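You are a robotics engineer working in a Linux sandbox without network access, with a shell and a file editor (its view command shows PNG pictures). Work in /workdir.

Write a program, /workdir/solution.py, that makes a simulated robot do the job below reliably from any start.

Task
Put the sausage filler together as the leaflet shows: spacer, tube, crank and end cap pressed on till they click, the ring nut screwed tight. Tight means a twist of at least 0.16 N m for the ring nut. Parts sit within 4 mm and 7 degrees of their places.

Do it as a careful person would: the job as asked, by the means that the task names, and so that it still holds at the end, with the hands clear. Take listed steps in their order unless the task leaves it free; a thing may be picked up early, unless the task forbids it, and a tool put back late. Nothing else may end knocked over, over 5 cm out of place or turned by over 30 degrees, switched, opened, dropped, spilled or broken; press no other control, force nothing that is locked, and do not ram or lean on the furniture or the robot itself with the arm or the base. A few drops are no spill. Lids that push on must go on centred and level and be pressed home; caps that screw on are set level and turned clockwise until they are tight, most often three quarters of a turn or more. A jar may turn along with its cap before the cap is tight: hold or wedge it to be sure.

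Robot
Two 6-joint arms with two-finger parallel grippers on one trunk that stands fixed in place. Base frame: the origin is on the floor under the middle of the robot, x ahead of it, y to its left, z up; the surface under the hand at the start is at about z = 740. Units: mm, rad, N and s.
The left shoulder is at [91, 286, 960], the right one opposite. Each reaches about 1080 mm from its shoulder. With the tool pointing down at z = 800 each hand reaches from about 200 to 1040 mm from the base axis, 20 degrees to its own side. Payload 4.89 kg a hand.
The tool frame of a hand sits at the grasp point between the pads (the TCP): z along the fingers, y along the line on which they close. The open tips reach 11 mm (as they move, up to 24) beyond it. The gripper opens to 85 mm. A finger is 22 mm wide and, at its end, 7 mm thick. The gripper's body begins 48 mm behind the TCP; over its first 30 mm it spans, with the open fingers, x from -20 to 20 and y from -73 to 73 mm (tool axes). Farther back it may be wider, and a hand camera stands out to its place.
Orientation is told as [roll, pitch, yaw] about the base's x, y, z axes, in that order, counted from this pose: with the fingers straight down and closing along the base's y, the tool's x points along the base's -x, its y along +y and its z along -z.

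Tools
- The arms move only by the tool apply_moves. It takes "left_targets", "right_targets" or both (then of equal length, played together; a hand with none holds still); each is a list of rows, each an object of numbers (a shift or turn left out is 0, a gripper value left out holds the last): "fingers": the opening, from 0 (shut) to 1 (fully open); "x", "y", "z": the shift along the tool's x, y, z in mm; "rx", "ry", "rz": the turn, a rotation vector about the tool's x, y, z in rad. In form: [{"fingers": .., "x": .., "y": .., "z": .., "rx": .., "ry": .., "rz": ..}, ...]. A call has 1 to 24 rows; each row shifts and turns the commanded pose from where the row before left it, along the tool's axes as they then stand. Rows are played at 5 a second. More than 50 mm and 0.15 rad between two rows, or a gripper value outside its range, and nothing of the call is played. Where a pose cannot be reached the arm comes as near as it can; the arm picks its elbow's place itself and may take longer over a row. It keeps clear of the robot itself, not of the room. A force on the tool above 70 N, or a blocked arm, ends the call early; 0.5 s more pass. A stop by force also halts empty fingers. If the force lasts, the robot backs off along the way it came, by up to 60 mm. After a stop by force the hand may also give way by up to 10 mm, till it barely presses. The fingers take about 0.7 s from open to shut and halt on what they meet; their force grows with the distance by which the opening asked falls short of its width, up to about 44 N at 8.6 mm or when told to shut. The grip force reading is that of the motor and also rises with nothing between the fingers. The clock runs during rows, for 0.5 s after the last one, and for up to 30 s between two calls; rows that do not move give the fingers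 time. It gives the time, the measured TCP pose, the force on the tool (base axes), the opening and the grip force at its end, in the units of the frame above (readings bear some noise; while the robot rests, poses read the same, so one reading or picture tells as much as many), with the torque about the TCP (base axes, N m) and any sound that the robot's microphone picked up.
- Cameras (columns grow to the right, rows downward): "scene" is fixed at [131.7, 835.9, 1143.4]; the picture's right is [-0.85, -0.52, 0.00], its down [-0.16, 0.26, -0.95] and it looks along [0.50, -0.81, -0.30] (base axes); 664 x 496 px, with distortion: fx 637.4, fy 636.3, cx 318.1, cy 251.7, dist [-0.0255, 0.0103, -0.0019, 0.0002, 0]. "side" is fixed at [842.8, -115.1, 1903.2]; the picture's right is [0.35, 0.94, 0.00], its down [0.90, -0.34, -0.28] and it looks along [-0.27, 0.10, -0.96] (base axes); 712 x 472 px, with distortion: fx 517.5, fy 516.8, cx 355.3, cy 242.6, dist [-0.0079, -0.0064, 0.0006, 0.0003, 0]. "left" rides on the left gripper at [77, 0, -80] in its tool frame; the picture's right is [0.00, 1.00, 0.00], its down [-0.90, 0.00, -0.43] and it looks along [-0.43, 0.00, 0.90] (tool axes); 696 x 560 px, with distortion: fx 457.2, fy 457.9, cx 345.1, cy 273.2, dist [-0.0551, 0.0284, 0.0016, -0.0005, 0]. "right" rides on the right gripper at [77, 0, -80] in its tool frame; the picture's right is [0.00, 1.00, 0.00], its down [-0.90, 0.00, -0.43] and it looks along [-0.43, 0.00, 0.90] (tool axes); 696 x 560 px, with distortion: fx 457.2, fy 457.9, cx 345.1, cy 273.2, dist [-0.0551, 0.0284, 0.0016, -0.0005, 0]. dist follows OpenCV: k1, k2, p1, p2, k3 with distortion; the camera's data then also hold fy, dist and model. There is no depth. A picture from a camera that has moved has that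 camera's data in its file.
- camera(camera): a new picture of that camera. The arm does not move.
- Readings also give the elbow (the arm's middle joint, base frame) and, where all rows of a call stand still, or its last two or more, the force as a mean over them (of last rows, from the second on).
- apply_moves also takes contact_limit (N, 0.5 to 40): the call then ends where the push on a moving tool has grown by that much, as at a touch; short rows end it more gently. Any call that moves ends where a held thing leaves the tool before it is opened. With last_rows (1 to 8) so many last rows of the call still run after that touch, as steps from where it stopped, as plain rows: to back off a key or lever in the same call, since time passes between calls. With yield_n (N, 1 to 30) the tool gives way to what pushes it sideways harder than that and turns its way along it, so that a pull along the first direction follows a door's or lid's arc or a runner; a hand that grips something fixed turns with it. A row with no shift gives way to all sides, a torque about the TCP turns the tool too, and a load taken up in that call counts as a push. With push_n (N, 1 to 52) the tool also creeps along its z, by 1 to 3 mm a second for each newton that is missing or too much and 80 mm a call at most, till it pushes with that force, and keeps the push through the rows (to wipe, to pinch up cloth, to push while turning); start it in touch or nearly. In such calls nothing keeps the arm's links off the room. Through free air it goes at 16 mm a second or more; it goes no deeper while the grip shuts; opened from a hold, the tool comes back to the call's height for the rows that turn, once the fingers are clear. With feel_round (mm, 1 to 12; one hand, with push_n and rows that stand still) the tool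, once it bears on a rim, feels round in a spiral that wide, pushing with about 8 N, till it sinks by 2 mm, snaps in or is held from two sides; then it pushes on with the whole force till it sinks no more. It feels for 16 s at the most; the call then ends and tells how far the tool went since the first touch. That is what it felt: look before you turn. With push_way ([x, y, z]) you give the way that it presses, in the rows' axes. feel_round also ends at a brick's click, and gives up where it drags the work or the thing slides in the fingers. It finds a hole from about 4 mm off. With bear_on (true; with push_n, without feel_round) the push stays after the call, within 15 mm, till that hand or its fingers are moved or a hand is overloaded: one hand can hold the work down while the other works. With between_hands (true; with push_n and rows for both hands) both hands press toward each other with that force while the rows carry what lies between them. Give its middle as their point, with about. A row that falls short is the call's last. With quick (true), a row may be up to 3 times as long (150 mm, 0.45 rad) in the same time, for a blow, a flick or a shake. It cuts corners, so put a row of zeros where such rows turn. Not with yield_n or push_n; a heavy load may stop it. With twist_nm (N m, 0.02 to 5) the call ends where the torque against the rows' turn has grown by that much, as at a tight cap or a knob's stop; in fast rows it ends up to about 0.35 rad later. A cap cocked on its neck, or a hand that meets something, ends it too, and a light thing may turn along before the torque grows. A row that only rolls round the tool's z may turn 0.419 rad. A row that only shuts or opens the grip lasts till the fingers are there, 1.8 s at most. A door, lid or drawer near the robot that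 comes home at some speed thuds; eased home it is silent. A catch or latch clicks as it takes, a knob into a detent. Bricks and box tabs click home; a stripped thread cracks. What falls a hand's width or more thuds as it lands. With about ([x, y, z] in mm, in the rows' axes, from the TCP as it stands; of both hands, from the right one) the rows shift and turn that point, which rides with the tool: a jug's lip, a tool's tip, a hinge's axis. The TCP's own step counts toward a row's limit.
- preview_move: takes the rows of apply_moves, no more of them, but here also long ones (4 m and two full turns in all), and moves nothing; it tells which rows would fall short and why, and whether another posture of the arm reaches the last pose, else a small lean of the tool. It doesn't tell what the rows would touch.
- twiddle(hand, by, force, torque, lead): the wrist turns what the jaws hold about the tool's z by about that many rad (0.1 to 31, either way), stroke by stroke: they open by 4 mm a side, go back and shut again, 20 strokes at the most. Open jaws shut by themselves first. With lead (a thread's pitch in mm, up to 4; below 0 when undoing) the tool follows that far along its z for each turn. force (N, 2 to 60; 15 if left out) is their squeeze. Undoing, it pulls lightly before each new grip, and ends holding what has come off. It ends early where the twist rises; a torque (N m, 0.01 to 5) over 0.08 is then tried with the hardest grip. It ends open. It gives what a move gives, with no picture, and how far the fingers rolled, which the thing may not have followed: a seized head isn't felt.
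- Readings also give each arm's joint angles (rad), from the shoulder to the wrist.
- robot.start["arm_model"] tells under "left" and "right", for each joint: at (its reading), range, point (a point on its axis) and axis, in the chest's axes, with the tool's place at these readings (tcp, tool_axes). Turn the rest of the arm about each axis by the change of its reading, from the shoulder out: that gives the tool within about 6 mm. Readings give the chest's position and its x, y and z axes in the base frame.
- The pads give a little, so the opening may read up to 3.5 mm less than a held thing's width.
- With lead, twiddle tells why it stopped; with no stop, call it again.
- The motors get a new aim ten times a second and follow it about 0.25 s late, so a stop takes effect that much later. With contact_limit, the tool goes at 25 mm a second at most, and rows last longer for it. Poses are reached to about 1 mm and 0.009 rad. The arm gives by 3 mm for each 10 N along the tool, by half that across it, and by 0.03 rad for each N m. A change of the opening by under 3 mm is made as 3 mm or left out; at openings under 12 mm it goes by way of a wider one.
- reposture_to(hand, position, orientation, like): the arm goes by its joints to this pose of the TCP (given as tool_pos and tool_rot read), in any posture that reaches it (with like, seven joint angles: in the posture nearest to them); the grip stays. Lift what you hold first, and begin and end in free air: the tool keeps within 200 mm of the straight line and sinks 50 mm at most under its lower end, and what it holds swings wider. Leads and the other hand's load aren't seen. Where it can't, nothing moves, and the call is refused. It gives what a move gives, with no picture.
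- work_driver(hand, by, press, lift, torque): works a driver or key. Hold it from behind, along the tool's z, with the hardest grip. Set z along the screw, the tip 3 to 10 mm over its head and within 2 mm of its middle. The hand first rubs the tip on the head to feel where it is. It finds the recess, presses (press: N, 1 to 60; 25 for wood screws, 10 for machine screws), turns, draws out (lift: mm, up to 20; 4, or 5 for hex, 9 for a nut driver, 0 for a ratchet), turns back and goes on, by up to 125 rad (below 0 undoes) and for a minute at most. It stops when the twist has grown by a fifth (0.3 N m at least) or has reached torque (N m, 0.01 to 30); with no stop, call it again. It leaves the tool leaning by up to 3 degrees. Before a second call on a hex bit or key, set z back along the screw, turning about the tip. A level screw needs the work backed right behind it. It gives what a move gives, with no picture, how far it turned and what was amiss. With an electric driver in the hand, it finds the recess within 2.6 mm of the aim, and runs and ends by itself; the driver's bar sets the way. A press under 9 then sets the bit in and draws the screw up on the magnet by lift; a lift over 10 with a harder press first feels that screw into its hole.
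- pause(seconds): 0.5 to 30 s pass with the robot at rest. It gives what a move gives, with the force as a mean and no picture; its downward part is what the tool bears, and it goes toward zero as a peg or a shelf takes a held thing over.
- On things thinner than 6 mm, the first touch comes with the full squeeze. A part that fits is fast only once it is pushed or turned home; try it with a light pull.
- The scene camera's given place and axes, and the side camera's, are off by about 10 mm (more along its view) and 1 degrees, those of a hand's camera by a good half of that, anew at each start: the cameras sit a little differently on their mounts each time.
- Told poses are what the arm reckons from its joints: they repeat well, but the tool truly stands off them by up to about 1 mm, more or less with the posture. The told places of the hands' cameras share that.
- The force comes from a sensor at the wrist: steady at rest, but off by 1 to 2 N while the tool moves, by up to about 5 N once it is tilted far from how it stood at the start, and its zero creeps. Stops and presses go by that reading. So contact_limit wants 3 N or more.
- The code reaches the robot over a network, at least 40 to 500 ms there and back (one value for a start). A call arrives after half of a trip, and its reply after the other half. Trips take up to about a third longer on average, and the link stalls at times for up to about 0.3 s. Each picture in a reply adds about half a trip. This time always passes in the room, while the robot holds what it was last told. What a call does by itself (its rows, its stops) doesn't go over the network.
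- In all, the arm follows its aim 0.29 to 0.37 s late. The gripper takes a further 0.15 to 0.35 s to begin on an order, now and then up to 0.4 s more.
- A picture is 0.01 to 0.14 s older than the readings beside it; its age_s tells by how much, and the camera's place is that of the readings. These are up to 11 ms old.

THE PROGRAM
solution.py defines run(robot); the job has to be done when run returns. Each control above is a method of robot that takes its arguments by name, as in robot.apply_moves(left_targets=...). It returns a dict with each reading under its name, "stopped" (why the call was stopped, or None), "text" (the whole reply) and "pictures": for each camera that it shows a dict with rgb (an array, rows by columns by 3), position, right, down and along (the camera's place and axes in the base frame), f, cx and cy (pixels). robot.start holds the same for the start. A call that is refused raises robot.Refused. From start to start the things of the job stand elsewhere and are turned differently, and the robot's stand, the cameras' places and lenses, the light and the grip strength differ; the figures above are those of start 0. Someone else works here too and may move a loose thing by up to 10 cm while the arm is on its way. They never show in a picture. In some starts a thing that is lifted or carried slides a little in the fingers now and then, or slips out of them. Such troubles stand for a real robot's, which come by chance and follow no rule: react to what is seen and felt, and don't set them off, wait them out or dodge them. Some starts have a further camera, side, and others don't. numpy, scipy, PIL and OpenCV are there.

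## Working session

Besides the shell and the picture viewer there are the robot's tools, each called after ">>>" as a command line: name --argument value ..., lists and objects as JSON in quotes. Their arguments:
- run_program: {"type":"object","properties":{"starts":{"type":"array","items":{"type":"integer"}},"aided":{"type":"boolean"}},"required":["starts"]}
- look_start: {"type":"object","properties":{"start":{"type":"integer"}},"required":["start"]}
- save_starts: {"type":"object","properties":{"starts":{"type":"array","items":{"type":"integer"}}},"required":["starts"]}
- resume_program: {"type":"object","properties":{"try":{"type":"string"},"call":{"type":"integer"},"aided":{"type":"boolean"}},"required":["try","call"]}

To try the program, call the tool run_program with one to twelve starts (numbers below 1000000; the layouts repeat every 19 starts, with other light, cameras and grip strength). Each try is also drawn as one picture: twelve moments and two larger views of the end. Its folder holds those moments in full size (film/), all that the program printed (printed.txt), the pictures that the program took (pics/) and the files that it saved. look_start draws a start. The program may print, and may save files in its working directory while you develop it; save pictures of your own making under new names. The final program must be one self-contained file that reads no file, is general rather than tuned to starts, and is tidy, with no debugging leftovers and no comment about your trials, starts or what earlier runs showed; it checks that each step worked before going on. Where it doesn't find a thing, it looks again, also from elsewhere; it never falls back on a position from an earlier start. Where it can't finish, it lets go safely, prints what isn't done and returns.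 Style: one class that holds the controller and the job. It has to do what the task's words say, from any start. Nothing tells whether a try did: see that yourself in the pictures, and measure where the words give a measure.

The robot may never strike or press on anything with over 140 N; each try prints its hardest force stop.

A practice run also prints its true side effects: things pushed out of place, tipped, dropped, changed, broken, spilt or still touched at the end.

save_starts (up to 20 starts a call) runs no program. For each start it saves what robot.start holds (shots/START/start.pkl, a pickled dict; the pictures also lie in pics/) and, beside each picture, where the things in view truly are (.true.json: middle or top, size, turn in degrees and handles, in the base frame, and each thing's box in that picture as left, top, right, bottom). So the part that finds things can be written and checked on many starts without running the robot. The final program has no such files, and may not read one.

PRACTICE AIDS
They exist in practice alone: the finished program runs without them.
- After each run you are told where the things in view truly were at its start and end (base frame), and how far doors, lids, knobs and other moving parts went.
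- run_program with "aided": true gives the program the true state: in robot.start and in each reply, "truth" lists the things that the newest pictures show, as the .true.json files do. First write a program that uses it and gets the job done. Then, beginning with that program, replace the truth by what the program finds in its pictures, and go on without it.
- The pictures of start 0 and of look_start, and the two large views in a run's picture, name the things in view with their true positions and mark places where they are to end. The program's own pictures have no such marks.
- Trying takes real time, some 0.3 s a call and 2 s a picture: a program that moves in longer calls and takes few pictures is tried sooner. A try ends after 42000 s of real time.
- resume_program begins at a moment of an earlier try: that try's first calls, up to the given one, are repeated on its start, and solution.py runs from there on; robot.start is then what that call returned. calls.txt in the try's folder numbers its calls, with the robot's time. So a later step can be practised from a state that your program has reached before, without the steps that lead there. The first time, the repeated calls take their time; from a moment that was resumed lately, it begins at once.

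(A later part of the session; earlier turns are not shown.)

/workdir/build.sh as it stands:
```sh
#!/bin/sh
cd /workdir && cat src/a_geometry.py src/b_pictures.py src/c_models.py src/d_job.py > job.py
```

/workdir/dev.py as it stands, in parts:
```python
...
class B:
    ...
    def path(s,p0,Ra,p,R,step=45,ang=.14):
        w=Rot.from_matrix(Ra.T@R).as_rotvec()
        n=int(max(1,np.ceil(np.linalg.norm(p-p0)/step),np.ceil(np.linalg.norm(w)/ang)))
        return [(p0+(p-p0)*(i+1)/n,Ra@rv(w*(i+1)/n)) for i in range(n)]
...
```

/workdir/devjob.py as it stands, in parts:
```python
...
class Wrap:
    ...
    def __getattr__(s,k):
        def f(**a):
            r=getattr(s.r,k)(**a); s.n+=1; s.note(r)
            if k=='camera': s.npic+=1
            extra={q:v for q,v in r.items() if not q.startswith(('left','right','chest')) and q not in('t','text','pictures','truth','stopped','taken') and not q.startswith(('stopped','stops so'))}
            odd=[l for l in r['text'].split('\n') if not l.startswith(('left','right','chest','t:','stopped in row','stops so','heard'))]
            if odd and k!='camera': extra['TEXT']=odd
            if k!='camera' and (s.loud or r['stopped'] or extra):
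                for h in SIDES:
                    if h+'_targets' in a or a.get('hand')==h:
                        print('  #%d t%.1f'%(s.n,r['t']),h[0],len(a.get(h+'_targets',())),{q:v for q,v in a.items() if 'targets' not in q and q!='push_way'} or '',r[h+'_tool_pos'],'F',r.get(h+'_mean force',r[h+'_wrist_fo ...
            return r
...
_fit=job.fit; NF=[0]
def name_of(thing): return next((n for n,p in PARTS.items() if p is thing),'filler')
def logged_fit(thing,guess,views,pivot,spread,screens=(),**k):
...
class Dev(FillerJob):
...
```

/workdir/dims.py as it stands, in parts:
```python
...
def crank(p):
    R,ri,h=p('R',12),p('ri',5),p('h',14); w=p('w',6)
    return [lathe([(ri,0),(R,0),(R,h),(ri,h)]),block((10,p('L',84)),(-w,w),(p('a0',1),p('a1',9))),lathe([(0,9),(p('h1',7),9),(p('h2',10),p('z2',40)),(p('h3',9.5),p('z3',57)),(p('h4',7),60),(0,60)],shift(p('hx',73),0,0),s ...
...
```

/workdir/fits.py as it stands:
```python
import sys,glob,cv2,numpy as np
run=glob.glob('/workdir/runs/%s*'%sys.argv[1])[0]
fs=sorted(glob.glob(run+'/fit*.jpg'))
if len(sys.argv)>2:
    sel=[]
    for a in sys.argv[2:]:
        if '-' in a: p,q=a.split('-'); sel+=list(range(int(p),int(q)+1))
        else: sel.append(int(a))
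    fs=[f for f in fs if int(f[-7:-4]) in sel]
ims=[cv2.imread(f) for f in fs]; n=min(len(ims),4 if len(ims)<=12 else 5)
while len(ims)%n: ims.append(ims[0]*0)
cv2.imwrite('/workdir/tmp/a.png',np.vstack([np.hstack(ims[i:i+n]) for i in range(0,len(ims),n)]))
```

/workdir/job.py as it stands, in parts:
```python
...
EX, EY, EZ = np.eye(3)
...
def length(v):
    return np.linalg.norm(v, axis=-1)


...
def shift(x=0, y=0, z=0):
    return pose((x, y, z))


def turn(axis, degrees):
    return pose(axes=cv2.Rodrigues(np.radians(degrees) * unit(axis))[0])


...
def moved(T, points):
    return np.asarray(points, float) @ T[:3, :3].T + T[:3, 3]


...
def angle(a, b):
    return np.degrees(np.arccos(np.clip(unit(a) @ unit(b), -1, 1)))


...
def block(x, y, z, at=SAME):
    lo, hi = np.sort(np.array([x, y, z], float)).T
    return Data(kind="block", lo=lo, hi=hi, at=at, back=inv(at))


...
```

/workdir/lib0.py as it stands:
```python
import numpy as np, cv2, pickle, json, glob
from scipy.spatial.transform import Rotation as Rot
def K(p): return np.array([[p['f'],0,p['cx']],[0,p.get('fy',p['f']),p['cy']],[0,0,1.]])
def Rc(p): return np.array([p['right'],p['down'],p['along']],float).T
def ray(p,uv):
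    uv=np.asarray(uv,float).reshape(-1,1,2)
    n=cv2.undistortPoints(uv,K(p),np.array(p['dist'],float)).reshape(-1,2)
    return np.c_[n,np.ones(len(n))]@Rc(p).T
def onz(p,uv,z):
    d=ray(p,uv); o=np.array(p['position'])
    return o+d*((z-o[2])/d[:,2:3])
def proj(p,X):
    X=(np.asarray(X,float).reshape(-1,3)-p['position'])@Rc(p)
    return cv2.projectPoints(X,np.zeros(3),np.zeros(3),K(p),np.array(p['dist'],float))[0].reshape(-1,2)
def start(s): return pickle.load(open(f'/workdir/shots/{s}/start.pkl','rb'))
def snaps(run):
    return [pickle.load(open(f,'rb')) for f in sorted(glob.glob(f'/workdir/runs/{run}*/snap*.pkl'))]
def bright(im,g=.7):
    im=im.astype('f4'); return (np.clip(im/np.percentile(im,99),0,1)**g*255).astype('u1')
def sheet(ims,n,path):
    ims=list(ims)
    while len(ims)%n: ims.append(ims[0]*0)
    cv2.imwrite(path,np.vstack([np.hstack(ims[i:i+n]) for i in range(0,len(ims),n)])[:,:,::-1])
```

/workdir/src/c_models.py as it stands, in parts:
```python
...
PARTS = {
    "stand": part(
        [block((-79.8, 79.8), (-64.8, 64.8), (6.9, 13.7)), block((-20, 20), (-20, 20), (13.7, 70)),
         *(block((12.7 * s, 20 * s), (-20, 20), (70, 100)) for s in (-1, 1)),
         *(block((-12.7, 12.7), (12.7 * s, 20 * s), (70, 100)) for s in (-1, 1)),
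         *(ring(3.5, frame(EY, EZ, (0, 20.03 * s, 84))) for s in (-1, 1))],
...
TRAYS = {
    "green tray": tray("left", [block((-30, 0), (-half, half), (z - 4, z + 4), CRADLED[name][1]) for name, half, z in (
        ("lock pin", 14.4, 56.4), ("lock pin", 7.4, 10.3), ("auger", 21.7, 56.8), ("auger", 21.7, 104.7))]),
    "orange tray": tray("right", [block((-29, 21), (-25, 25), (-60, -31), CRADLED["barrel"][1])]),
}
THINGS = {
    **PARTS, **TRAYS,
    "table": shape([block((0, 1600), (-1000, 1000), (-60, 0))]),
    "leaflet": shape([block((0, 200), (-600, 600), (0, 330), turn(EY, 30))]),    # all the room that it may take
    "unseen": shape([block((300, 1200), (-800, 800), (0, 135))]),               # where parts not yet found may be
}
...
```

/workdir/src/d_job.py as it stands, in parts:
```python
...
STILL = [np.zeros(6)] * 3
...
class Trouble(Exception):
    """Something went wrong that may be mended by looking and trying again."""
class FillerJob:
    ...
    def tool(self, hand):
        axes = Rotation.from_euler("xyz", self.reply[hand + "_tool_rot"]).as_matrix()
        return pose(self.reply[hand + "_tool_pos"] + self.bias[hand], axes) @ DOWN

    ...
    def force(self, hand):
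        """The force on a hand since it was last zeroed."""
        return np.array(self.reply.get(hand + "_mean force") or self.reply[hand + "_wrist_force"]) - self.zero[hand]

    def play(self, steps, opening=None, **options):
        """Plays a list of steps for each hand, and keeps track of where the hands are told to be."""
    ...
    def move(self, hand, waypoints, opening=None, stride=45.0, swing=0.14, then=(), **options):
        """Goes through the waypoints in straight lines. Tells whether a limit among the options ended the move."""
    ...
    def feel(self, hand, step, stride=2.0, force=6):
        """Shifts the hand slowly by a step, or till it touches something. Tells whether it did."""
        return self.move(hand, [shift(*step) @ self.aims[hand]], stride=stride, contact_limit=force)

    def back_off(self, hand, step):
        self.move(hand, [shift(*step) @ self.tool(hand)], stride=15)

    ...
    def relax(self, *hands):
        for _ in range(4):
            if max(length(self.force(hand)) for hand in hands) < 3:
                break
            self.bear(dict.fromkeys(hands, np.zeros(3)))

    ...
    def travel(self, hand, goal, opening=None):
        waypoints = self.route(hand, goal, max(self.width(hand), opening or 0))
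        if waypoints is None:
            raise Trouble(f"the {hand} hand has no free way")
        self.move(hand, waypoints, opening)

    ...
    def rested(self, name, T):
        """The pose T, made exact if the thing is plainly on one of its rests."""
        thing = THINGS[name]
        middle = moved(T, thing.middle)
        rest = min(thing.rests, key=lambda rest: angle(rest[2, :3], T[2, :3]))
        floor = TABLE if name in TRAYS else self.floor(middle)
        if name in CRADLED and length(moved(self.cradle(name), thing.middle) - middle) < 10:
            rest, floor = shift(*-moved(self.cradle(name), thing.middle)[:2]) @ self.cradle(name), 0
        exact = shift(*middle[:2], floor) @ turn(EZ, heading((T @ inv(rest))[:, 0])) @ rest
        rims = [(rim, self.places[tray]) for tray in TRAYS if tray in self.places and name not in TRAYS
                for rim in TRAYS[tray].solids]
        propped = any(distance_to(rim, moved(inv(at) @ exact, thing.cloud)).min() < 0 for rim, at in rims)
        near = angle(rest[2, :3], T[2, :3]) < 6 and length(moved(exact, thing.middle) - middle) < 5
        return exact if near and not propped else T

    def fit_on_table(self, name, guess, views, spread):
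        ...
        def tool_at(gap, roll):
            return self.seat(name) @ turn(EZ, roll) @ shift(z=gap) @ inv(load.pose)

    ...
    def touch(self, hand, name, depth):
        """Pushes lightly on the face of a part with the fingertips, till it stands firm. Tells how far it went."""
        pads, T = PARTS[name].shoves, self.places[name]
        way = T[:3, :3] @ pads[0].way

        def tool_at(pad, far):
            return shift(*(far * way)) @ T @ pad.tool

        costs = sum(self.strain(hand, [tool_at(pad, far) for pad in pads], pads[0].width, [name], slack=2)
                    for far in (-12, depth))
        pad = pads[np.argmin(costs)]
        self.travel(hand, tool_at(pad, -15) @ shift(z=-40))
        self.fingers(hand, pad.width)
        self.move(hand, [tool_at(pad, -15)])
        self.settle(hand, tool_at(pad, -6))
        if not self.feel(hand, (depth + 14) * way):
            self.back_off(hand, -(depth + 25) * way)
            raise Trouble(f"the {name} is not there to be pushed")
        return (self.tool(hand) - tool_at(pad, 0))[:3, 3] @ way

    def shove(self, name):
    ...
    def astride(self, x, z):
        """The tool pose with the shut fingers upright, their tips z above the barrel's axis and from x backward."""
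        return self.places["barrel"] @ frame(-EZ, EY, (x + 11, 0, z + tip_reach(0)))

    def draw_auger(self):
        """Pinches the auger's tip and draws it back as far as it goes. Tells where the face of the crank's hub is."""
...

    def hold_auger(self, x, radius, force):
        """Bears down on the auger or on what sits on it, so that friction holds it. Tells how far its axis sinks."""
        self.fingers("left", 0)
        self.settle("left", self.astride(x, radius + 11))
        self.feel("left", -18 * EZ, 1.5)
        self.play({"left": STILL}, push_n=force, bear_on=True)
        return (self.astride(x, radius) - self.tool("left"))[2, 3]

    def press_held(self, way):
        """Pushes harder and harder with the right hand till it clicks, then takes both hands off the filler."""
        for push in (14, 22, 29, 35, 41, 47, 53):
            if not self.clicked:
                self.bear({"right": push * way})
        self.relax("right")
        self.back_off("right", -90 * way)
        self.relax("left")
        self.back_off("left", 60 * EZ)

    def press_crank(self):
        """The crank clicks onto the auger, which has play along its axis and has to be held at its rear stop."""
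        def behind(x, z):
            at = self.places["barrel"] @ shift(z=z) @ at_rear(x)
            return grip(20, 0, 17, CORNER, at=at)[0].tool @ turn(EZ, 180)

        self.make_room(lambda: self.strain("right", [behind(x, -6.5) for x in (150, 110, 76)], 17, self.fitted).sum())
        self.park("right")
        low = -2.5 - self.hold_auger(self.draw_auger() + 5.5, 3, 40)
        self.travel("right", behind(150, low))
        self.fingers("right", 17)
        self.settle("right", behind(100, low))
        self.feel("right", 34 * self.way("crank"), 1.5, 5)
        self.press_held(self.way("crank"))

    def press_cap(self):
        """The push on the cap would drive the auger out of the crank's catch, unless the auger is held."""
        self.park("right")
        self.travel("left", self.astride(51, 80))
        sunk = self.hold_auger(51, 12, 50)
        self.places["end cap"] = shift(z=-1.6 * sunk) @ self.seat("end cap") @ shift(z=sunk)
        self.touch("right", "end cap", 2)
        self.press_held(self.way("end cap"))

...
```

```bash
cd /workdir
python - <<'E'
p='src/d_job.py'; s=open(p).read()
a=s.index("    def press_held(self, way):"); b=s.index("    def press_crank(self):")
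s=s[:a]+'''    def press_held(self, way):
        """Pushes with the right hand till it clicks, then takes both hands off the filler. The strokes grow harder,
        and each is short, because the held auger creeps under a lasting push."""
        start = shift(*(-4 * way)) @ self.tool("right")
        step = np.r_[way @ start[:3, :3], 0, 0, 0]
        for limit, beyond in ((16, 0), (24, 0), (32, 0), (40, 0), (40, 4)):
            if not self.clicked:
                self.move("right", [start], then=3 * STILL)
                stroke = [2 * step] * (5 + limit // 4) + [beyond * step, -10 * step, -10 * step]
                self.play({"right": stroke}, contact_limit=limit, last_rows=3)
        self.back_off("right", -70 * way)
        self.relax("left")
        self.back_off("left", 60 * EZ)

'''+s[b:]
s=s.replace('''        self.travel("left", self.astride(51, 80))
        sunk = self.hold_auger(51, 12, 50)
''','''        self.travel("left", self.astride(49, 80))
        sunk = self.hold_auger(49, 12)
''').replace("def hold_auger(self, x, radius, force):","def hold_auger(self, x, radius):").replace("push_n=force, bear_on=True","push_n=50, bear_on=True").replace("self.draw_auger() + 5.5, 3, 40)","self.draw_auger() + 5.5, 3)")
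open(p,'w').write(s)
E
./build.sh; cat > solution.py <<'E'
import sys; sys.path.insert(0,'/workdir')
from devjob import *
def run(robot):
    Dev(robot).run()
E
```

```text
(no output)
```

>>> run_program --starts '[38,46,40,41]' --aided true

```text
start 38: the program ran to its end; ended at 1001 s after 474 calls; force stops 0; side effects: none; picture: runs/044_start38/film.png
truly, at the start (base frame, mm): filler stand middle [590.0, 46.0, 790.0], turned 91.0 degrees; filler barrel middle [745.0, -235.0, 807.0], turned -86.0 degrees; lock pin middle [549.0, 225.0, 763.0], turned -89.0 degrees; feed auger middle [745.0, 280.0, 767.0], turned 1.0 degrees; thrust collar middle [644.0, -367.0, 749.0], turned -90.0 degrees; feed hopper middle [653.0, -490.0, 764.0], turned -87.0 degrees; meat pusher middle [554.0, -220.0, 789.0], turned -106.0 degrees; star spacer middle [680.0, 475.0, 748.0], turned -104.0 degrees; sausage tube middle [638.0, 261.0, 761.0], turned -138.0 degrees; ring nut middle [553.0, 385.0, 759.0], turned 109.0 degrees; hand crank middle [640.0, -211.0, 756.0], turned 166.0 degrees; end cap middle [527.0, -381.0, 753.0], turned 144.0 degrees; orange tray middle [658.0, -295.0, 755.0], turned -87.0 degrees; green tray middle [641.0, 287.0, 754.0], turned -89.0 degrees
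truly, at the end (base frame, mm): filler stand middle [660.0, 1.0, 790.0], turned -90.0 degrees; filler barrel middle [660.0, -3.0, 875.0], turned -88.0 degrees; lock pin middle [652.0, 1.0, 823.0], turned -90.0 degrees; feed auger middle [660.0, -17.0, 867.0], turned 0.0 degrees; thrust collar middle [660.0, -53.0, 866.0], turned 0.0 degrees; feed hopper middle [660.0, -6.0, 944.0], turned 27.0 degrees; meat pusher middle [659.0, -7.0, 943.0], turned -155.0 degrees; star spacer middle [660.0, 43.0, 868.0], turned 0.0 degrees; sausage tube middle [661.0, 82.0, 868.0], turned 180.0 degrees; ring nut middle [660.0, 44.0, 868.0], turned 0.0 degrees; hand crank middle [662.0, -88.0, 831.0], turned 0.0 degrees; end cap middle [660.0, -81.0, 867.0], turned 180.0 degrees; green tray middle [641.0, 287.0, 754.0], turned -89.0 degrees; orange tray middle [658.0, -295.0, 755.0], turned -87.0 degrees
Trouble: the auger is not quite in.
Trouble: the auger is not quite in.
The filler is put together.

start 46: the program ran to its end; ended at 1041 s after 430 calls; force stops 0; side effects: none; picture: runs/044_start46/film.png
truly, at the start (base frame, mm): filler stand middle [673.0, -73.0, 790.0], turned -164.0 degrees; filler barrel middle [797.0, -324.0, 807.0], turned -87.0 degrees; lock pin middle [605.0, 164.0, 763.0], turned -93.0 degrees; feed auger middle [805.0, 206.0, 767.0], turned -3.0 degrees; thrust collar middle [572.0, -363.0, 749.0], turned -102.0 degrees; feed hopper middle [796.0, -463.0, 768.0], turned -162.0 degrees; meat pusher middle [686.0, -462.0, 789.0], turned 125.0 degrees; star spacer middle [687.0, 289.0, 752.0], turned -37.0 degrees; sausage tube middle [703.0, 155.0, 782.0], turned -93.0 degrees; ring nut middle [575.0, 291.0, 759.0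], turned -175.0 degrees; hand crank middle [683.0, -359.0, 774.0], turned -89.0 degrees; end cap middle [647.0, -562.0, 749.0], turned 48.0 degrees; orange tray middle [708.0, -382.0, 755.0], turned -89.0 degrees; green tray middle [701.0, 220.0, 754.0], turned -93.0 degrees; sausage filler leaflet middle [1002.0, -181.0, 873.0], turned -90.0 degrees
truly, at the end (base frame, mm): filler stand middle [661.0, -31.0, 790.0], turned -90.0 degrees; filler barrel middle [661.0, -35.0, 875.0], turned -88.0 degrees; lock pin middle [653.0, -31.0, 823.0], turned -88.0 degrees; feed auger middle [662.0, -49.0, 867.0], turned 0.0 degrees; thrust collar middle [662.0, -85.0, 866.0], turned 0.0 degrees; feed hopper middle [661.0, -39.0, 944.0], turned -152.0 degrees; meat pusher middle [662.0, -39.0, 943.0], turned 175.0 degrees; star spacer middle [661.0, 12.0, 868.0], turned -180.0 degrees; sausage tube middle [661.0, 50.0, 868.0], turned 0.0 degrees; ring nut middle [661.0, 12.0, 868.0], turned 0.0 degrees; hand crank middle [662.0, -120.0, 831.0], turned 167.0 degrees; end cap middle [662.0, -113.0, 867.0], turned -180.0 degrees; orange tray middle [708.0, -382.0, 755.0], turned -89.0 degrees; green tray middle [700.0, 220.0, 754.0], turned -93.0 degrees
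Trouble: the auger is not quite in.
The filler is put together.

start 40: the program ran to its end; ended at 352 s after 160 calls; force stops 0; side effects: none; picture: runs/044_start40/film.png
truly, at the start (base frame, mm): filler stand middle [793.0, 40.0, 790.0], turned 9.0 degrees; filler barrel middle [852.0, -189.0, 807.0], turned -90.0 degrees; lock pin middle [654.0, 286.0, 763.0], turned -87.0 degrees; feed auger middle [849.0, 347.0, 767.0], turned 3.0 degrees; thrust collar middle [693.0, -424.0, 745.0], turned 66.0 degrees; feed hopper middle [817.0, -334.0, 768.0], turned 174.0 degrees; meat pusher middle [789.0, -194.0, 789.0], turned -85.0 degrees; star spacer middle [728.0, 393.0, 752.0], turned -157.0 degrees; sausage tube middle [614.0, 339.0, 761.0], turned 175.0 degrees; ring nut middle [716.0, 516.0, 755.0], turned 127.0 degrees; hand crank middle [709.0, -194.0, 756.0], turned 89.0 degrees; end cap middle [729.0, -325.0, 753.0], turned 19.0 degrees; orange tray middle [761.0, -242.0, 755.0], turned -92.0 degrees; green tray middle [744.0, 351.0, 754.0], turned -87.0 degrees
truly, at the end (base frame, mm): filler stand middle [668.0, 7.0, 790.0], turned -90.0 degrees; filler barrel middle [667.0, 3.0, 875.0], turned -91.0 degrees; lock pin middle [654.0, 286.0, 763.0], turned -87.0 degrees; feed auger middle [849.0, 347.0, 767.0], turned 3.0 degrees; thrust collar middle [693.0, -424.0, 745.0], turned 66.0 degrees; feed hopper middle [817.0, -334.0, 768.0], turned 174.0 degrees; meat pusher middle [789.0, -194.0, 789.0], turned -85.0 degrees; star spacer middle [728.0, 393.0, 752.0], turned -157.0 degrees; sausage tube middle [614.0, 339.0, 761.0], turned 175.0 degrees; ring nut middle [716.0, 516.0, 755.0], turned 127.0 degrees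; hand crank middle [709.0, -194.0, 756.0], turned 89.0 degrees; end cap middle [729.0, -325.0, 753.0], turned 19.0 degrees; green tray middle [744.0, 351.0, 754.0], turned -87.0 degrees; orange tray middle [761.0, -242.0, 755.0], turned -92.0 degrees
Trouble: the lock pin is not where it was.
Trouble: the lock pin is not where it was.
Trouble: the lock pin is not where it was.
Trouble: the lock pin is not where it was.
Not done: lock pin, auger, spacer, tube, ring nut, thrust collar, crank, end cap, hopper, pusher.

start 41: the program ran to its end; ended at 294 s after 160 calls; force stops 0; side effects: none; picture: runs/044_start41/film.png
truly, at the start (base frame, mm): filler stand middle [745.0, 71.0, 790.0], turned -36.0 degrees; filler barrel middle [897.0, -199.0, 807.0], turned -89.0 degrees; lock pin middle [721.0, 305.0, 763.0], turned -89.0 degrees; feed auger middle [918.0, 359.0, 767.0], turned 1.0 degrees; thrust collar middle [790.0, -431.0, 745.0], turned 32.0 degrees; feed hopper middle [888.0, -347.0, 768.0], turned -5.0 degrees; meat pusher middle [717.0, -407.0, 785.0], turned 98.0 degrees; star spacer middle [792.0, 519.0, 751.0], turned 136.0 degrees; sausage tube middle [926.0, 468.0, 761.0], turned -23.0 degrees; ring nut middle [685.0, 410.0, 759.0], turned 146.0 degrees; hand crank middle [800.0, -207.0, 756.0], turned -93.0 degrees; end cap middle [741.0, -286.0, 753.0], turned 144.0 degrees; green tray middle [813.0, 366.0, 754.0], turned -89.0 degrees
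truly, at the end (base frame, mm): filler stand middle [724.0, -1.0, 790.0], turned -90.0 degrees; filler barrel middle [723.0, -5.0, 875.0], turned -91.0 degrees; lock pin middle [721.0, 305.0, 763.0], turned -89.0 degrees; feed auger middle [918.0, 359.0, 767.0], turned 1.0 degrees; thrust collar middle [790.0, -431.0, 745.0], turned 32.0 degrees; feed hopper middle [888.0, -347.0, 768.0], turned -5.0 degrees; meat pusher middle [717.0, -407.0, 785.0], turned 98.0 degrees; star spacer middle [792.0, 519.0, 751.0], turned 136.0 degrees; sausage tube middle [926.0, 468.0, 761.0], turned -23.0 degrees; ring nut middle [685.0, 410.0, 759.0], turned 146.0 degrees; hand crank middle [800.0, -207.0, 756.0], turned -93.0 degrees; end cap middle [741.0, -286.0, 753.0], turned 144.0 degrees; green tray middle [813.0, 366.0, 754.0], turned -89.0 degrees; orange tray middle [807.0, -255.0, 755.0], turned -90.0 degrees
Trouble: the lock pin is not where it was.
Trouble: the lock pin is not where it was.
Trouble: the lock pin is not where it was.
Trouble: the lock pin is not where it was.
Not done: lock pin, auger, spacer, tube, ring nut, thrust collar, crank, end cap, hopper, pusher.
```

```bash
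cd /workdir; grep -n -e "lock pin share" -e "heard" -e "Trouble" runs/044_start4[01]/log.txt | cut -c1-190 | cut -d/ -f2- | head -30; for r in 38 46; do sed -n '/PUT_ON auger/,/saved auger/p' runs/044_start$r/log.txt | grep -v "^  fit" | cut -c1-170; grep -e heard -e "a touch" runs/044_start$r/log.txt | sed 's/F \[.*w / /; s/TEXT.*//' | cut -c1-170; done
```

```text
044_start40/log.txt:62:  fit042 lock pin share 0.54 d [-1.34  1.03 -0.29] [ 0.   -0.03  1.07] mid [651.7  287.28 769.71] swell -0.001 0.1s
044_start40/log.txt:174:  fit099 lock pin share 0.60 d [ 0.56  3.65 -1.47] [ 0.08 -1.29  0.37] mid [652.27 290.93 768.53] swell -0.003 0.1s
044_start40/log.txt:175:  fit100 lock pin share 0.44 d [-3.61 -4.25 -3.16] [ 0.13 -1.66 -0.13] mid [648.66 286.68 766.84] swell -0.001 0.2s
044_start40/log.txt:176:!! Trouble: the lock pin is not where it was.
044_start40/log.txt:179:  fit101 lock pin share 0.49 d [ 0.05  0.74 -0.14] [ 0.   -0.06 -1.  ] mid [653.09 286.99 769.86] swell -0.000 0.1s
044_start40/log.txt:185:  fit102 lock pin share 0.57 d [-0.51  2.78 -1.11] [ 0.06 -2.3  -0.33] mid [652.57 289.77 768.89] swell -0.002 0.1s
044_start40/log.txt:186:  fit103 lock pin share 0.41 d [-4.37 -3.16 -2.08] [ 0.12 -2.68  2.15] mid [648.2  286.6  767.92] swell 0.000 0.1s
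044_start40/log.txt:187:!! Trouble: the lock pin is not where it was.
044_start40/log.txt:190:  fit104 lock pin share 0.48 d [ 0.32  0.76 -0.06] [ 0.   -0.06 -1.08] mid [653.36 287.   769.94] swell 0.000 0.1s
044_start40/log.txt:196:  fit105 lock pin share 0.54 d [-0.82  2.99 -1.38] [ 0.05 -1.7   0.1 ] mid [652.54 289.99 768.62] swell -0.002 0.1s
044_start40/log.txt:197:  fit106 lock pin share 0.41 d [-0.14  0.89 -0.86] [-0.01  0.18  1.86] mid [652.39 290.88 769.14] swell -0.002 0.1s
044_start40/log.txt:198:!! Trouble: the lock pin is not where it was.
044_start40/log.txt:201:  fit107 lock pin share 0.49 d [-2.3   0.42 -0.13] [ 0.   -0.02  1.05] mid [650.74 286.66 769.87] swell 0.001 0.1s
044_start40/log.txt:207:  fit108 lock pin share 0.58 d [ 2.69 -0.46 -0.88] [-0.04  0.43 -1.68] mid [653.42 286.2  769.12] swell -0.003 0.1s
044_start40/log.txt:208:  fit109 lock pin share 0.41 d [ 0.02 -0.02 -0.59] [-0.04  0.97  0.16] mid [653.45 286.19 769.41] swell -0.003 0.2s
044_start40/log.txt:209:!! Trouble: the lock pin is not where it was.
044_start40/log.txt:213:  fit110 lock pin share 0.51 d [-2.4   0.85 -0.19] [ 0.   -0.08  0.  ] mid [650.64 287.09 769.81] swell 0.001 0.2s
044_start41/log.txt:63:  fit043 lock pin share 0.57 d [ 0.71  0.83 -0.16] [ 0.   -0.05 -0.53] mid [718.85 304.53 769.84] swell -0.001 0.2s
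044_start41/log.txt:173:  fit098 lock pin share 0.55 d [ 1.03  4.32 -1.17] [-0.01 -2.19 -0.52] mid [719.88 308.84 768.83] swell -0.002 0.1s
044_start41/log.txt:174:  fit099 lock pin share 0.46 d [-3.99 -1.78 -3.02] [-0.   -1.91  1.65] mid [715.89 307.06 766.98] swell -0.002 0.2s
044_start41/log.txt:175:!! Trouble: the lock pin is not where it was.
044_start41/log.txt:178:  fit100 lock pin share 0.50 d [-0.63  1.76 -0.18] [ 0.   -0.08 -0.68] mid [717.51 305.45 769.82] swell -0.001 0.1s
044_start41/log.txt:184:  fit101 lock pin share 0.55 d [ 2.28  3.71 -0.97] [-0.01 -1.96 -0.05] mid [719.79 309.17 769.03] swell -0.001 0.1s
044_start41/log.txt:185:  fit102 lock pin share 0.43 d [-4.15 -2.3  -2.73] [ 0.   -1.99  1.29] mid [715.63 306.87 767.27] swell -0.002 0.2s
044_start41/log.txt:186:!! Trouble: the lock pin is not where it was.
044_start41/log.txt:189:  fit103 lock pin share 0.49 d [-0.52  1.44 -0.21] [ 0.   -0.08 -0.68] mid [717.62 305.14 769.79] swell -0.000 0.1s
044_start41/log.txt:195:  fit104 lock pin share 0.53 d [ 2.28  3.76 -0.96] [-0.01 -2.04 -0.34] mid [719.89 308.9  769.04] swell -0.001 0.1s
044_start41/log.txt:196:  fit105 lock pin share 0.44 d [-4.45 -2.05 -2.92] [-0.   -1.6   1.71] mid [715.44 306.85 767.08] swell -0.003 0.1s
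044_start41/log.txt:197:!! Trouble: the lock pin is not where it was.
044_start41/log.txt:200:  fit106 lock pin share 0.49 d [ 0.62  0.68 -0.16] [ 0.   -0.06 -0.66] mid [718.76 304.37 769.84] swell -0.000 0.1s
#128 t254 PUT_ON auger
#128 t254 FETCH auger
#128 t254 TAKE left auger
  width 34.1
#136 t268 OFFER auger
#142 t278 SLIDE auger
  gap 49.7
#144 t288 RELEASE left
#146 t290 SHOVE auger
#146 t290 TOUCH left auger 49.67602028212218
  #151 t298.2 l 24 {'contact_limit': 6} [650.2, 109.6, 880.2] F [0.5, 0.6, 0.2] T [-0.03, 0.1, -0.06] w 0.0 stopped in row 5 (left hand): CONTACT 
  went -1.2
  gap 50.9
!! Trouble: the auger is not quite in.
#152 t299 PUT_ON auger
#152 t299 SHOVE auger
#152 t299 TOUCH left auger 50.872978547286195
  #157 t306.6 l 24 {'contact_limit': 6} [650.2, 109.0, 880.2] F [0.4, 0.0, 0.2] T [0.01, 0.1, 0.01] w 0.0 stopped in row 6 (left hand): CONTACT 
  went 0.6
  gap 50.3
!! Trouble: the auger is not quite in.
#158 t308 PUT_ON auger
#158 t308 SHOVE auger
#158 t308 TOUCH left auger 50.27307998925029
  #164 t321.3 l 9 {'contact_limit': 6} [648.8, 57.3, 881.2] F [0.3, 1.5, 0.1] T [0.03, 0.14, 0.0] w 0.0 stopped in row 9 (left hand): CONTACT 
  went 51.7
  gap -1.4
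== saved auger call 165 t 322.5
  #197 t386.5 l 6  [661.5, 75.8, 876.7]  26.9  {'heard': 'snap'}
  #197 t386.5 r 6  [654.8, -71.3, 877.1]  22.8  {'heard': 'snap'}
  #232 t455.3 l 6  [650.3, 70.4, 881.7]  26.9  {'heard': 'snap'}
  #232 t455.3 r 6  [654.7, -70.7, 876.6]  22.8  {'heard': 'snap'}
  #378 t802.6 r 12 {'contact_limit': 16, 'last_rows': 3} [657.0, -120.3, 858.8]  10']}
  #380 t809.1 r 14 {'contact_limit': 24, 'last_rows': 3} [657.2, -118.8, 858.1]  12']}
  #431 t910.0 r 12 {'contact_limit': 16, 'last_rows': 3} [668.4, -136.0, 870.8]  10']}
#126 t282 PUT_ON auger
#126 t282 FETCH auger
#126 t282 TAKE left auger
  width 34.0
#134 t301 OFFER auger
#140 t313 SLIDE auger
  gap 50.1
#142 t322 RELEASE left
#144 t326 SHOVE auger
#144 t326 TOUCH left auger 50.052993266950196
  #149 t335.1 l 24 {'contact_limit': 6} [648.8, 75.9, 879.9] F [-0.5, 1.4, -1.5] T [-0.21, -0.24, -0.03] w 0.0 stopped in row 6 (left hand): CONTACT 
  went 0.6
  gap 49.5
!! Trouble: the auger is not quite in.
#150 t337 PUT_ON auger
#150 t337 SHOVE auger
#150 t337 TOUCH left auger 49.45043858673681
  #156 t351.1 l 8 {'contact_limit': 6} [649.3, 25.0, 880.4] F [-0.4, 1.3, -2.8] T [-0.08, -0.3, 0.1] w 0.0 stopped in row 8 (left hand): CONTACT 
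  went 50.9
  gap -1.5
== saved auger call 157 t 352.5
  #190 t427.3 l 6  [655.1, 43.9, 874.5]  30.8  {'heard': 'snap'}
  #190 t427.3 r 6  [660.3, -102.3, 877.1]  22.8  {'heard': 'snap'}
  #220 t501.0 l 6  [653.7, 52.0, 874.4]  26.0  {'heard': 'snap'}
  #220 t501.0 r 6  [660.3, -102.9, 877.4]  22.0  {'heard': 'snap'}
  #348 t839.0 r 12 {'contact_limit': 16, 'last_rows': 3} [662.1, -151.6, 856.9]  10']}
  #385 t932.2 r 12 {'contact_limit': 16, 'last_rows': 3} [667.1, -168.4, 869.0]  10']}
  #387 t939.3 r 14 {'contact_limit': 24, 'last_rows': 3} [667.1, -167.3, 869.0]  12']}
```

```bash
cd /workdir && grep -A1 -e "tray share" runs/044_start4[01]/log.txt | grep -v -e "^--" -e FIND | cut -d/ -f3- | cut -c1-170; grep -h "found.*tray" -A1 runs/044_start38/log.txt runs/044_start46/log.txt | cut -c1-100
```

```text
  found green tray [642.48 293.2  757.  ] z [0. 0. 1.]
  truth green tray [641.0, 287.0, 754.0] yaw -89.0 tilt 0 [740.0, 767.0]
--
  found orange tray [ 661.45 -294.64  749.85] z [-0.01  0.01  1.  ]
  truth orange tray [658.0, -295.0, 755.0] yaw -87.0 tilt 0 [740.0, 770.0]
--
  found green tray [643.96 287.05 751.59] z [ 0.02 -0.01  1.  ]
  truth green tray [641.0, 287.0, 754.0] yaw -89.0 tilt 0 [740.0, 767.0]
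--
  found orange tray [ 657.32 -296.68  755.25] z [0. 0. 1.]
  truth orange tray [658.0, -295.0, 755.0] yaw -87.0 tilt 0 [740.0, 770.0]
--
  found green tray [706.29 222.75 757.  ] z [0. 0. 1.]
  truth green tray [701.0, 220.0, 754.0] yaw -93.0 tilt 0 [740.0, 767.0]
--
  found orange tray [ 713.09 -370.7   747.73] z [-0.01  0.    1.  ]
  truth orange tray [708.0, -382.0, 755.0] yaw -89.0 tilt 0 [740.0, 770.0]
--
  found green tray [698.96 219.27 749.08] z [-0.    0.01  1.  ]
  truth green tray [701.0, 220.0, 754.0] yaw -93.0 tilt 0 [740.0, 767.0]
--
  found orange tray [ 708.86 -381.15  755.25] z [0. 0. 1.]
  truth orange tray [708.0, -382.0, 755.0] yaw -89.0 tilt 0 [740.0, 770.0]
```

```bash
cd /workdir && grep -B3 -A1 -e "found.*tray" runs/044_start4[01]/log.txt | grep -v -e "^--" -e FIND | cut -d/ -f3- | cut -c1-170 | tail -28; python fits.py 044_start40 38-42 99 100 108
```

```text
log.txt-  fit001 filler share 0.77 d [ 0.77 -0.63 -3.76] [ 0.88 -0.7  -0.13] mid [743.27 356.87 753.24] swell -0.001 0.4s
log.txt:  found green tray [743.27 356.87 757.  ] z [0. 0. 1.]
log.txt-  truth green tray [744.0, 351.0, 754.0] yaw -87.0 tilt 0 [740.0, 767.0]
log.txt-  fit002 filler share 0.65 d [0.12 1.79 5.62] [-1.03  0.02  0.36] mid [ 765.12 -248.21  760.87] swell 0.001 0.3s
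log.txt:  found orange tray [ 765.12 -248.21  760.87] z [0.   0.02 1.  ]
log.txt-  truth orange tray [761.0, -242.0, 755.0] yaw -92.0 tilt 0 [740.0, 770.0]
log.txt-  fit039 stand share 0.74 d [-0.06 -0.1  -0.17] [-0.02 -0.07  0.09] mid [792.4   40.08 789.64] swell -0.000 0.2s
log.txt-  fit040 filler share 0.74 d [ 2.9   0.85 -3.65] [-0.36  0.12 -0.5 ] mid [742.9  350.85 753.35] swell 0.000 0.7s
log.txt:  found green tray [742.9  350.85 757.  ] z [0. 0. 1.]
log.txt-  truth green tray [744.0, 351.0, 754.0] yaw -87.0 tilt 0 [740.0, 767.0]
log.txt-  fit041 filler share 0.63 d [ 1.62  2.17 -1.04] [-0.52 -0.18  0.43] mid [ 761.62 -242.83  754.21] swell 0.000 0.3s
log.txt:  found orange tray [ 761.62 -242.83  755.25] z [0. 0. 1.]
log.txt-  truth orange tray [761.0, -242.0, 755.0] yaw -92.0 tilt 0 [740.0, 770.0]
log.txt-#11 t16 SURVEY right
log.txt-  fit001 filler share 0.71 d [ 4.36 -0.31 -6.52] [ 0.1  -0.48  0.19] mid [811.86 364.69 750.48] swell -0.001 0.4s
log.txt:  found green tray [811.86 364.69 750.48] z [-0.01 -0.    1.  ]
log.txt-  truth green tray [813.0, 366.0, 754.0] yaw -89.0 tilt 0 [740.0, 767.0]
log.txt-  fit002 filler share 0.59 d [ 2.39  1.65 -3.54] [-1.09  0.4  -0.09] mid [ 814.89 -258.35  751.71] swell 0.000 0.3s
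log.txt:  found orange tray [ 814.89 -258.35  755.25] z [0. 0. 1.]
log.txt-  truth orange tray [807.0, -255.0, 755.0] yaw -90.0 tilt 0 [740.0, 770.0]
log.txt-  fit039 stand share 0.77 d [-0.06  0.09  0.33] [-0.02 -0.02  0.11] mid [745.13  72.21 790.11] swell 0.000 0.1s
log.txt-  fit040 filler share 0.72 d [ 3.29 -0.76 -4.52] [ 0.03 -0.28  0.29] mid [810.79 364.24 752.48] swell -0.000 0.3s
log.txt:  found green tray [810.79 364.24 757.  ] z [0. 0. 1.]
log.txt-  truth green tray [813.0, 366.0, 754.0] yaw -89.0 tilt 0 [740.0, 767.0]
log.txt-  fit041 filler share 0.64 d [-0.19  2.18  0.44] [-0.38 -0.32  0.22] mid [ 807.31 -252.82  755.69] swell 0.000 0.5s
log.txt-  fit042 filler share 0.53 d [ 2.49  2.02 -0.52] [-0.44 -0.42  0.29] mid [ 759.99 -252.98  754.73] swell 0.000 0.6s
log.txt:  found orange tray [ 807.31 -252.82  755.25] z [0. 0. 1.]
log.txt-  truth orange tray [807.0, -255.0, 755.0] yaw -90.0 tilt 0 [740.0, 770.0]
```

View /workdir/tmp/a.png

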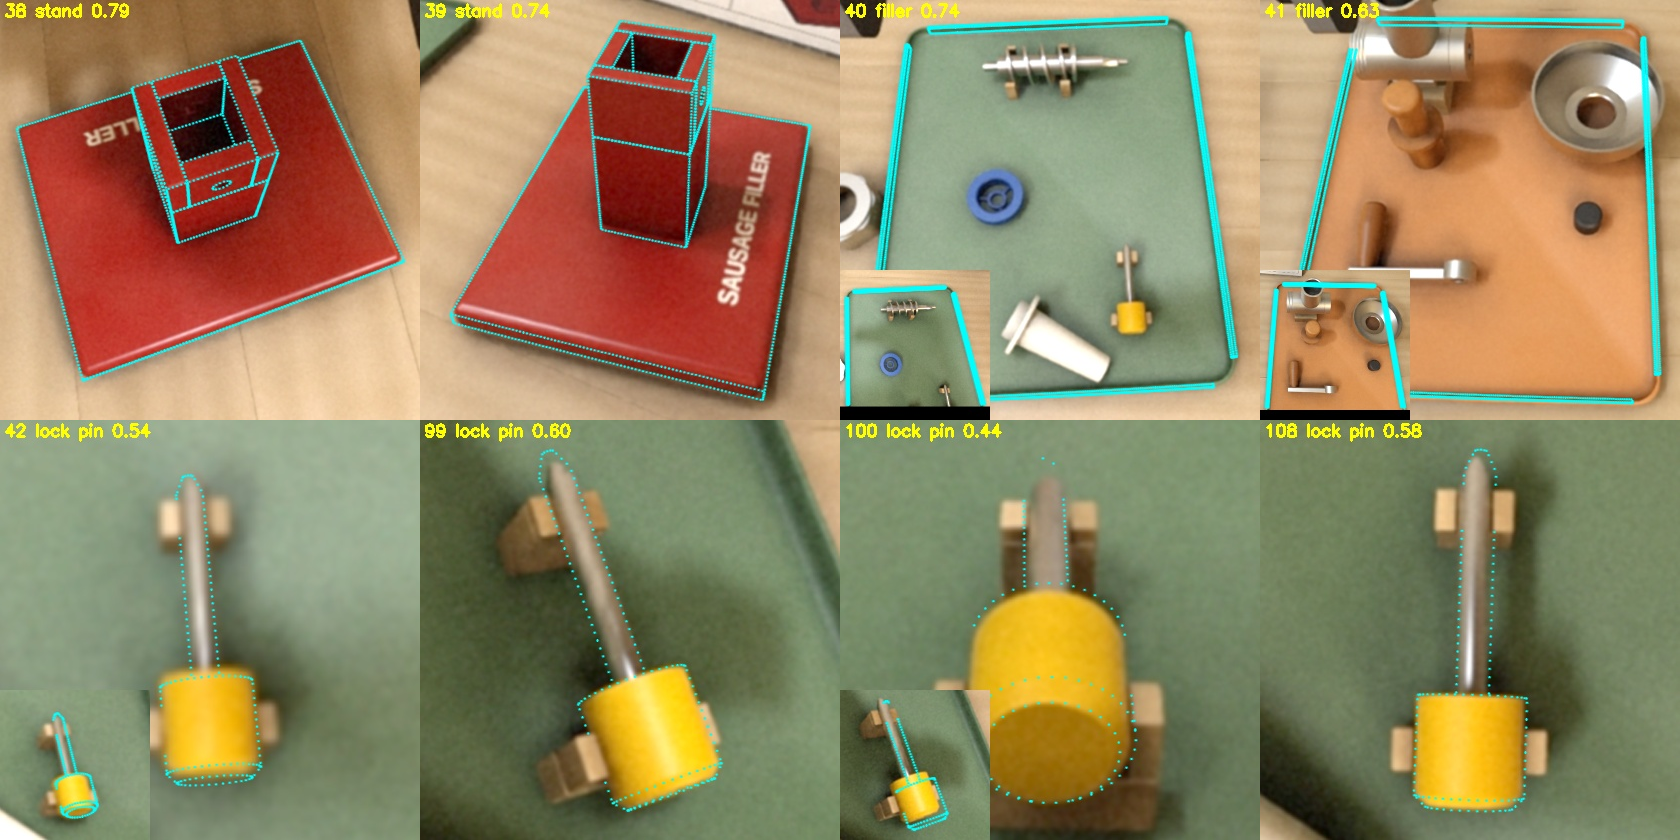

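```bash
cd /workdir && python - <<'E'
p='src/c_models.py'; s=open(p).read()
s=s.replace("block((-30, 0), (-half, half)","block((-22, 0), (-half, half)")
open(p,'w').write(s)
p='src/d_job.py'; s=open(p).read()
s=s.replace('''        if not self.feel(hand, (depth + 14) * way):
            self.back_off(hand, -(depth + 25) * way)
            raise Trouble(f"the {name} is not there to be pushed")
        return (self.tool(hand) - tool_at(pad, 0))[:3, 3] @ way
''','''        for _ in range(6):
            if not self.move(hand, [tool_at(pad, depth + 8)], stride=2, contact_limit=6):
                self.back_off(hand, -(depth + 25) * way)
                raise Trouble(f"the {name} is not there to be pushed")
            went = (self.tool(hand) - tool_at(pad, 0))[:3, 3] @ way
            if went > depth - 3 or length(self.force(hand)) > 10:
                break
        return went
''')
s=s.replace('''        near = angle(rest[2, :3], T[2, :3]) < 6 and length(moved(exact, thing.middle) - middle) < 5
        return exact if near and not propped else T
''','''        near = angle(rest[2, :3], T[2, :3]) < 6 and length(moved(exact, thing.middle) - middle) < 5
        return exact if name in TRAYS or near and not propped else T
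''')
s=s.replace('self.touch("right", "end cap", 2)','self.touch("right", "end cap", 0)')
open(p,'w').write(s)
p='devjob.py'; s=open(p).read()
s=s.replace("next((n for n,p in PARTS.items() if p is thing),'filler')","next((n for n,p in THINGS.items() if p is thing),'filler')")
s=s.replace("('stopped','stops so'))}","('stopped','stops so','a touch'))}").replace("'stops so','heard')","'stops so','heard','a touch')").replace("if k!='camera' and (s.loud or r['stopped'] or extra):","if k!='camera' and (s.loud or r['stopped'] or extra or 'last_rows' in a):")
open(p,'w').write(s)
E
./build.sh; grep -h "last_rows" runs/044_start{38,46}/log.txt | cut -c1-200
```

```text
  #378 t802.6 r 12 {'contact_limit': 16, 'last_rows': 3} [657.0, -120.3, 858.8] F [-0.2, -0.3, -0.1] T [-0.05, 0.01, 0.02] w 17.3  {'a touch in row 7; it went on from row 10': '', 'TEXT': ['a touch in
  #380 t809.1 r 14 {'contact_limit': 24, 'last_rows': 3} [657.2, -118.8, 858.1] F [-0.2, 0.3, 0.0] T [-0.07, 0.01, 0.02] w 17.3  {'a touch in row 9; it went on from row 12': '', 'heard': 'snap', 'TEXT
  #431 t910.0 r 12 {'contact_limit': 16, 'last_rows': 3} [668.4, -136.0, 870.8] F [-0.9, 0.2, -0.3] T [-0.07, -0.03, 0.03] w 0.0  {'a touch in row 8; it went on from row 10': '', 'heard': 'snap', 'TEX
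  #348 t839.0 r 12 {'contact_limit': 16, 'last_rows': 3} [662.1, -151.6, 856.9] F [-5.0, 4.0, -2.9] T [0.16, -0.28, -0.66] w 17.2  {'a touch in row 7; it went on from row 10': '', 'heard': 'snap', 'TE
  #385 t932.2 r 12 {'contact_limit': 16, 'last_rows': 3} [667.1, -168.4, 869.0] F [-3.4, 3.4, -3.2] T [0.02, -0.18, -0.17] w 0.0  {'a touch in row 7; it went on from row 10': '', 'TEXT': ['a touch in 
  #387 t939.3 r 14 {'contact_limit': 24, 'last_rows': 3} [667.1, -167.3, 869.0] F [-3.1, 3.2, -2.6] T [-0.03, -0.17, -0.15] w 0.0  {'a touch in row 10; it went on from row 12': '', 'heard': 'snap', 'T
```

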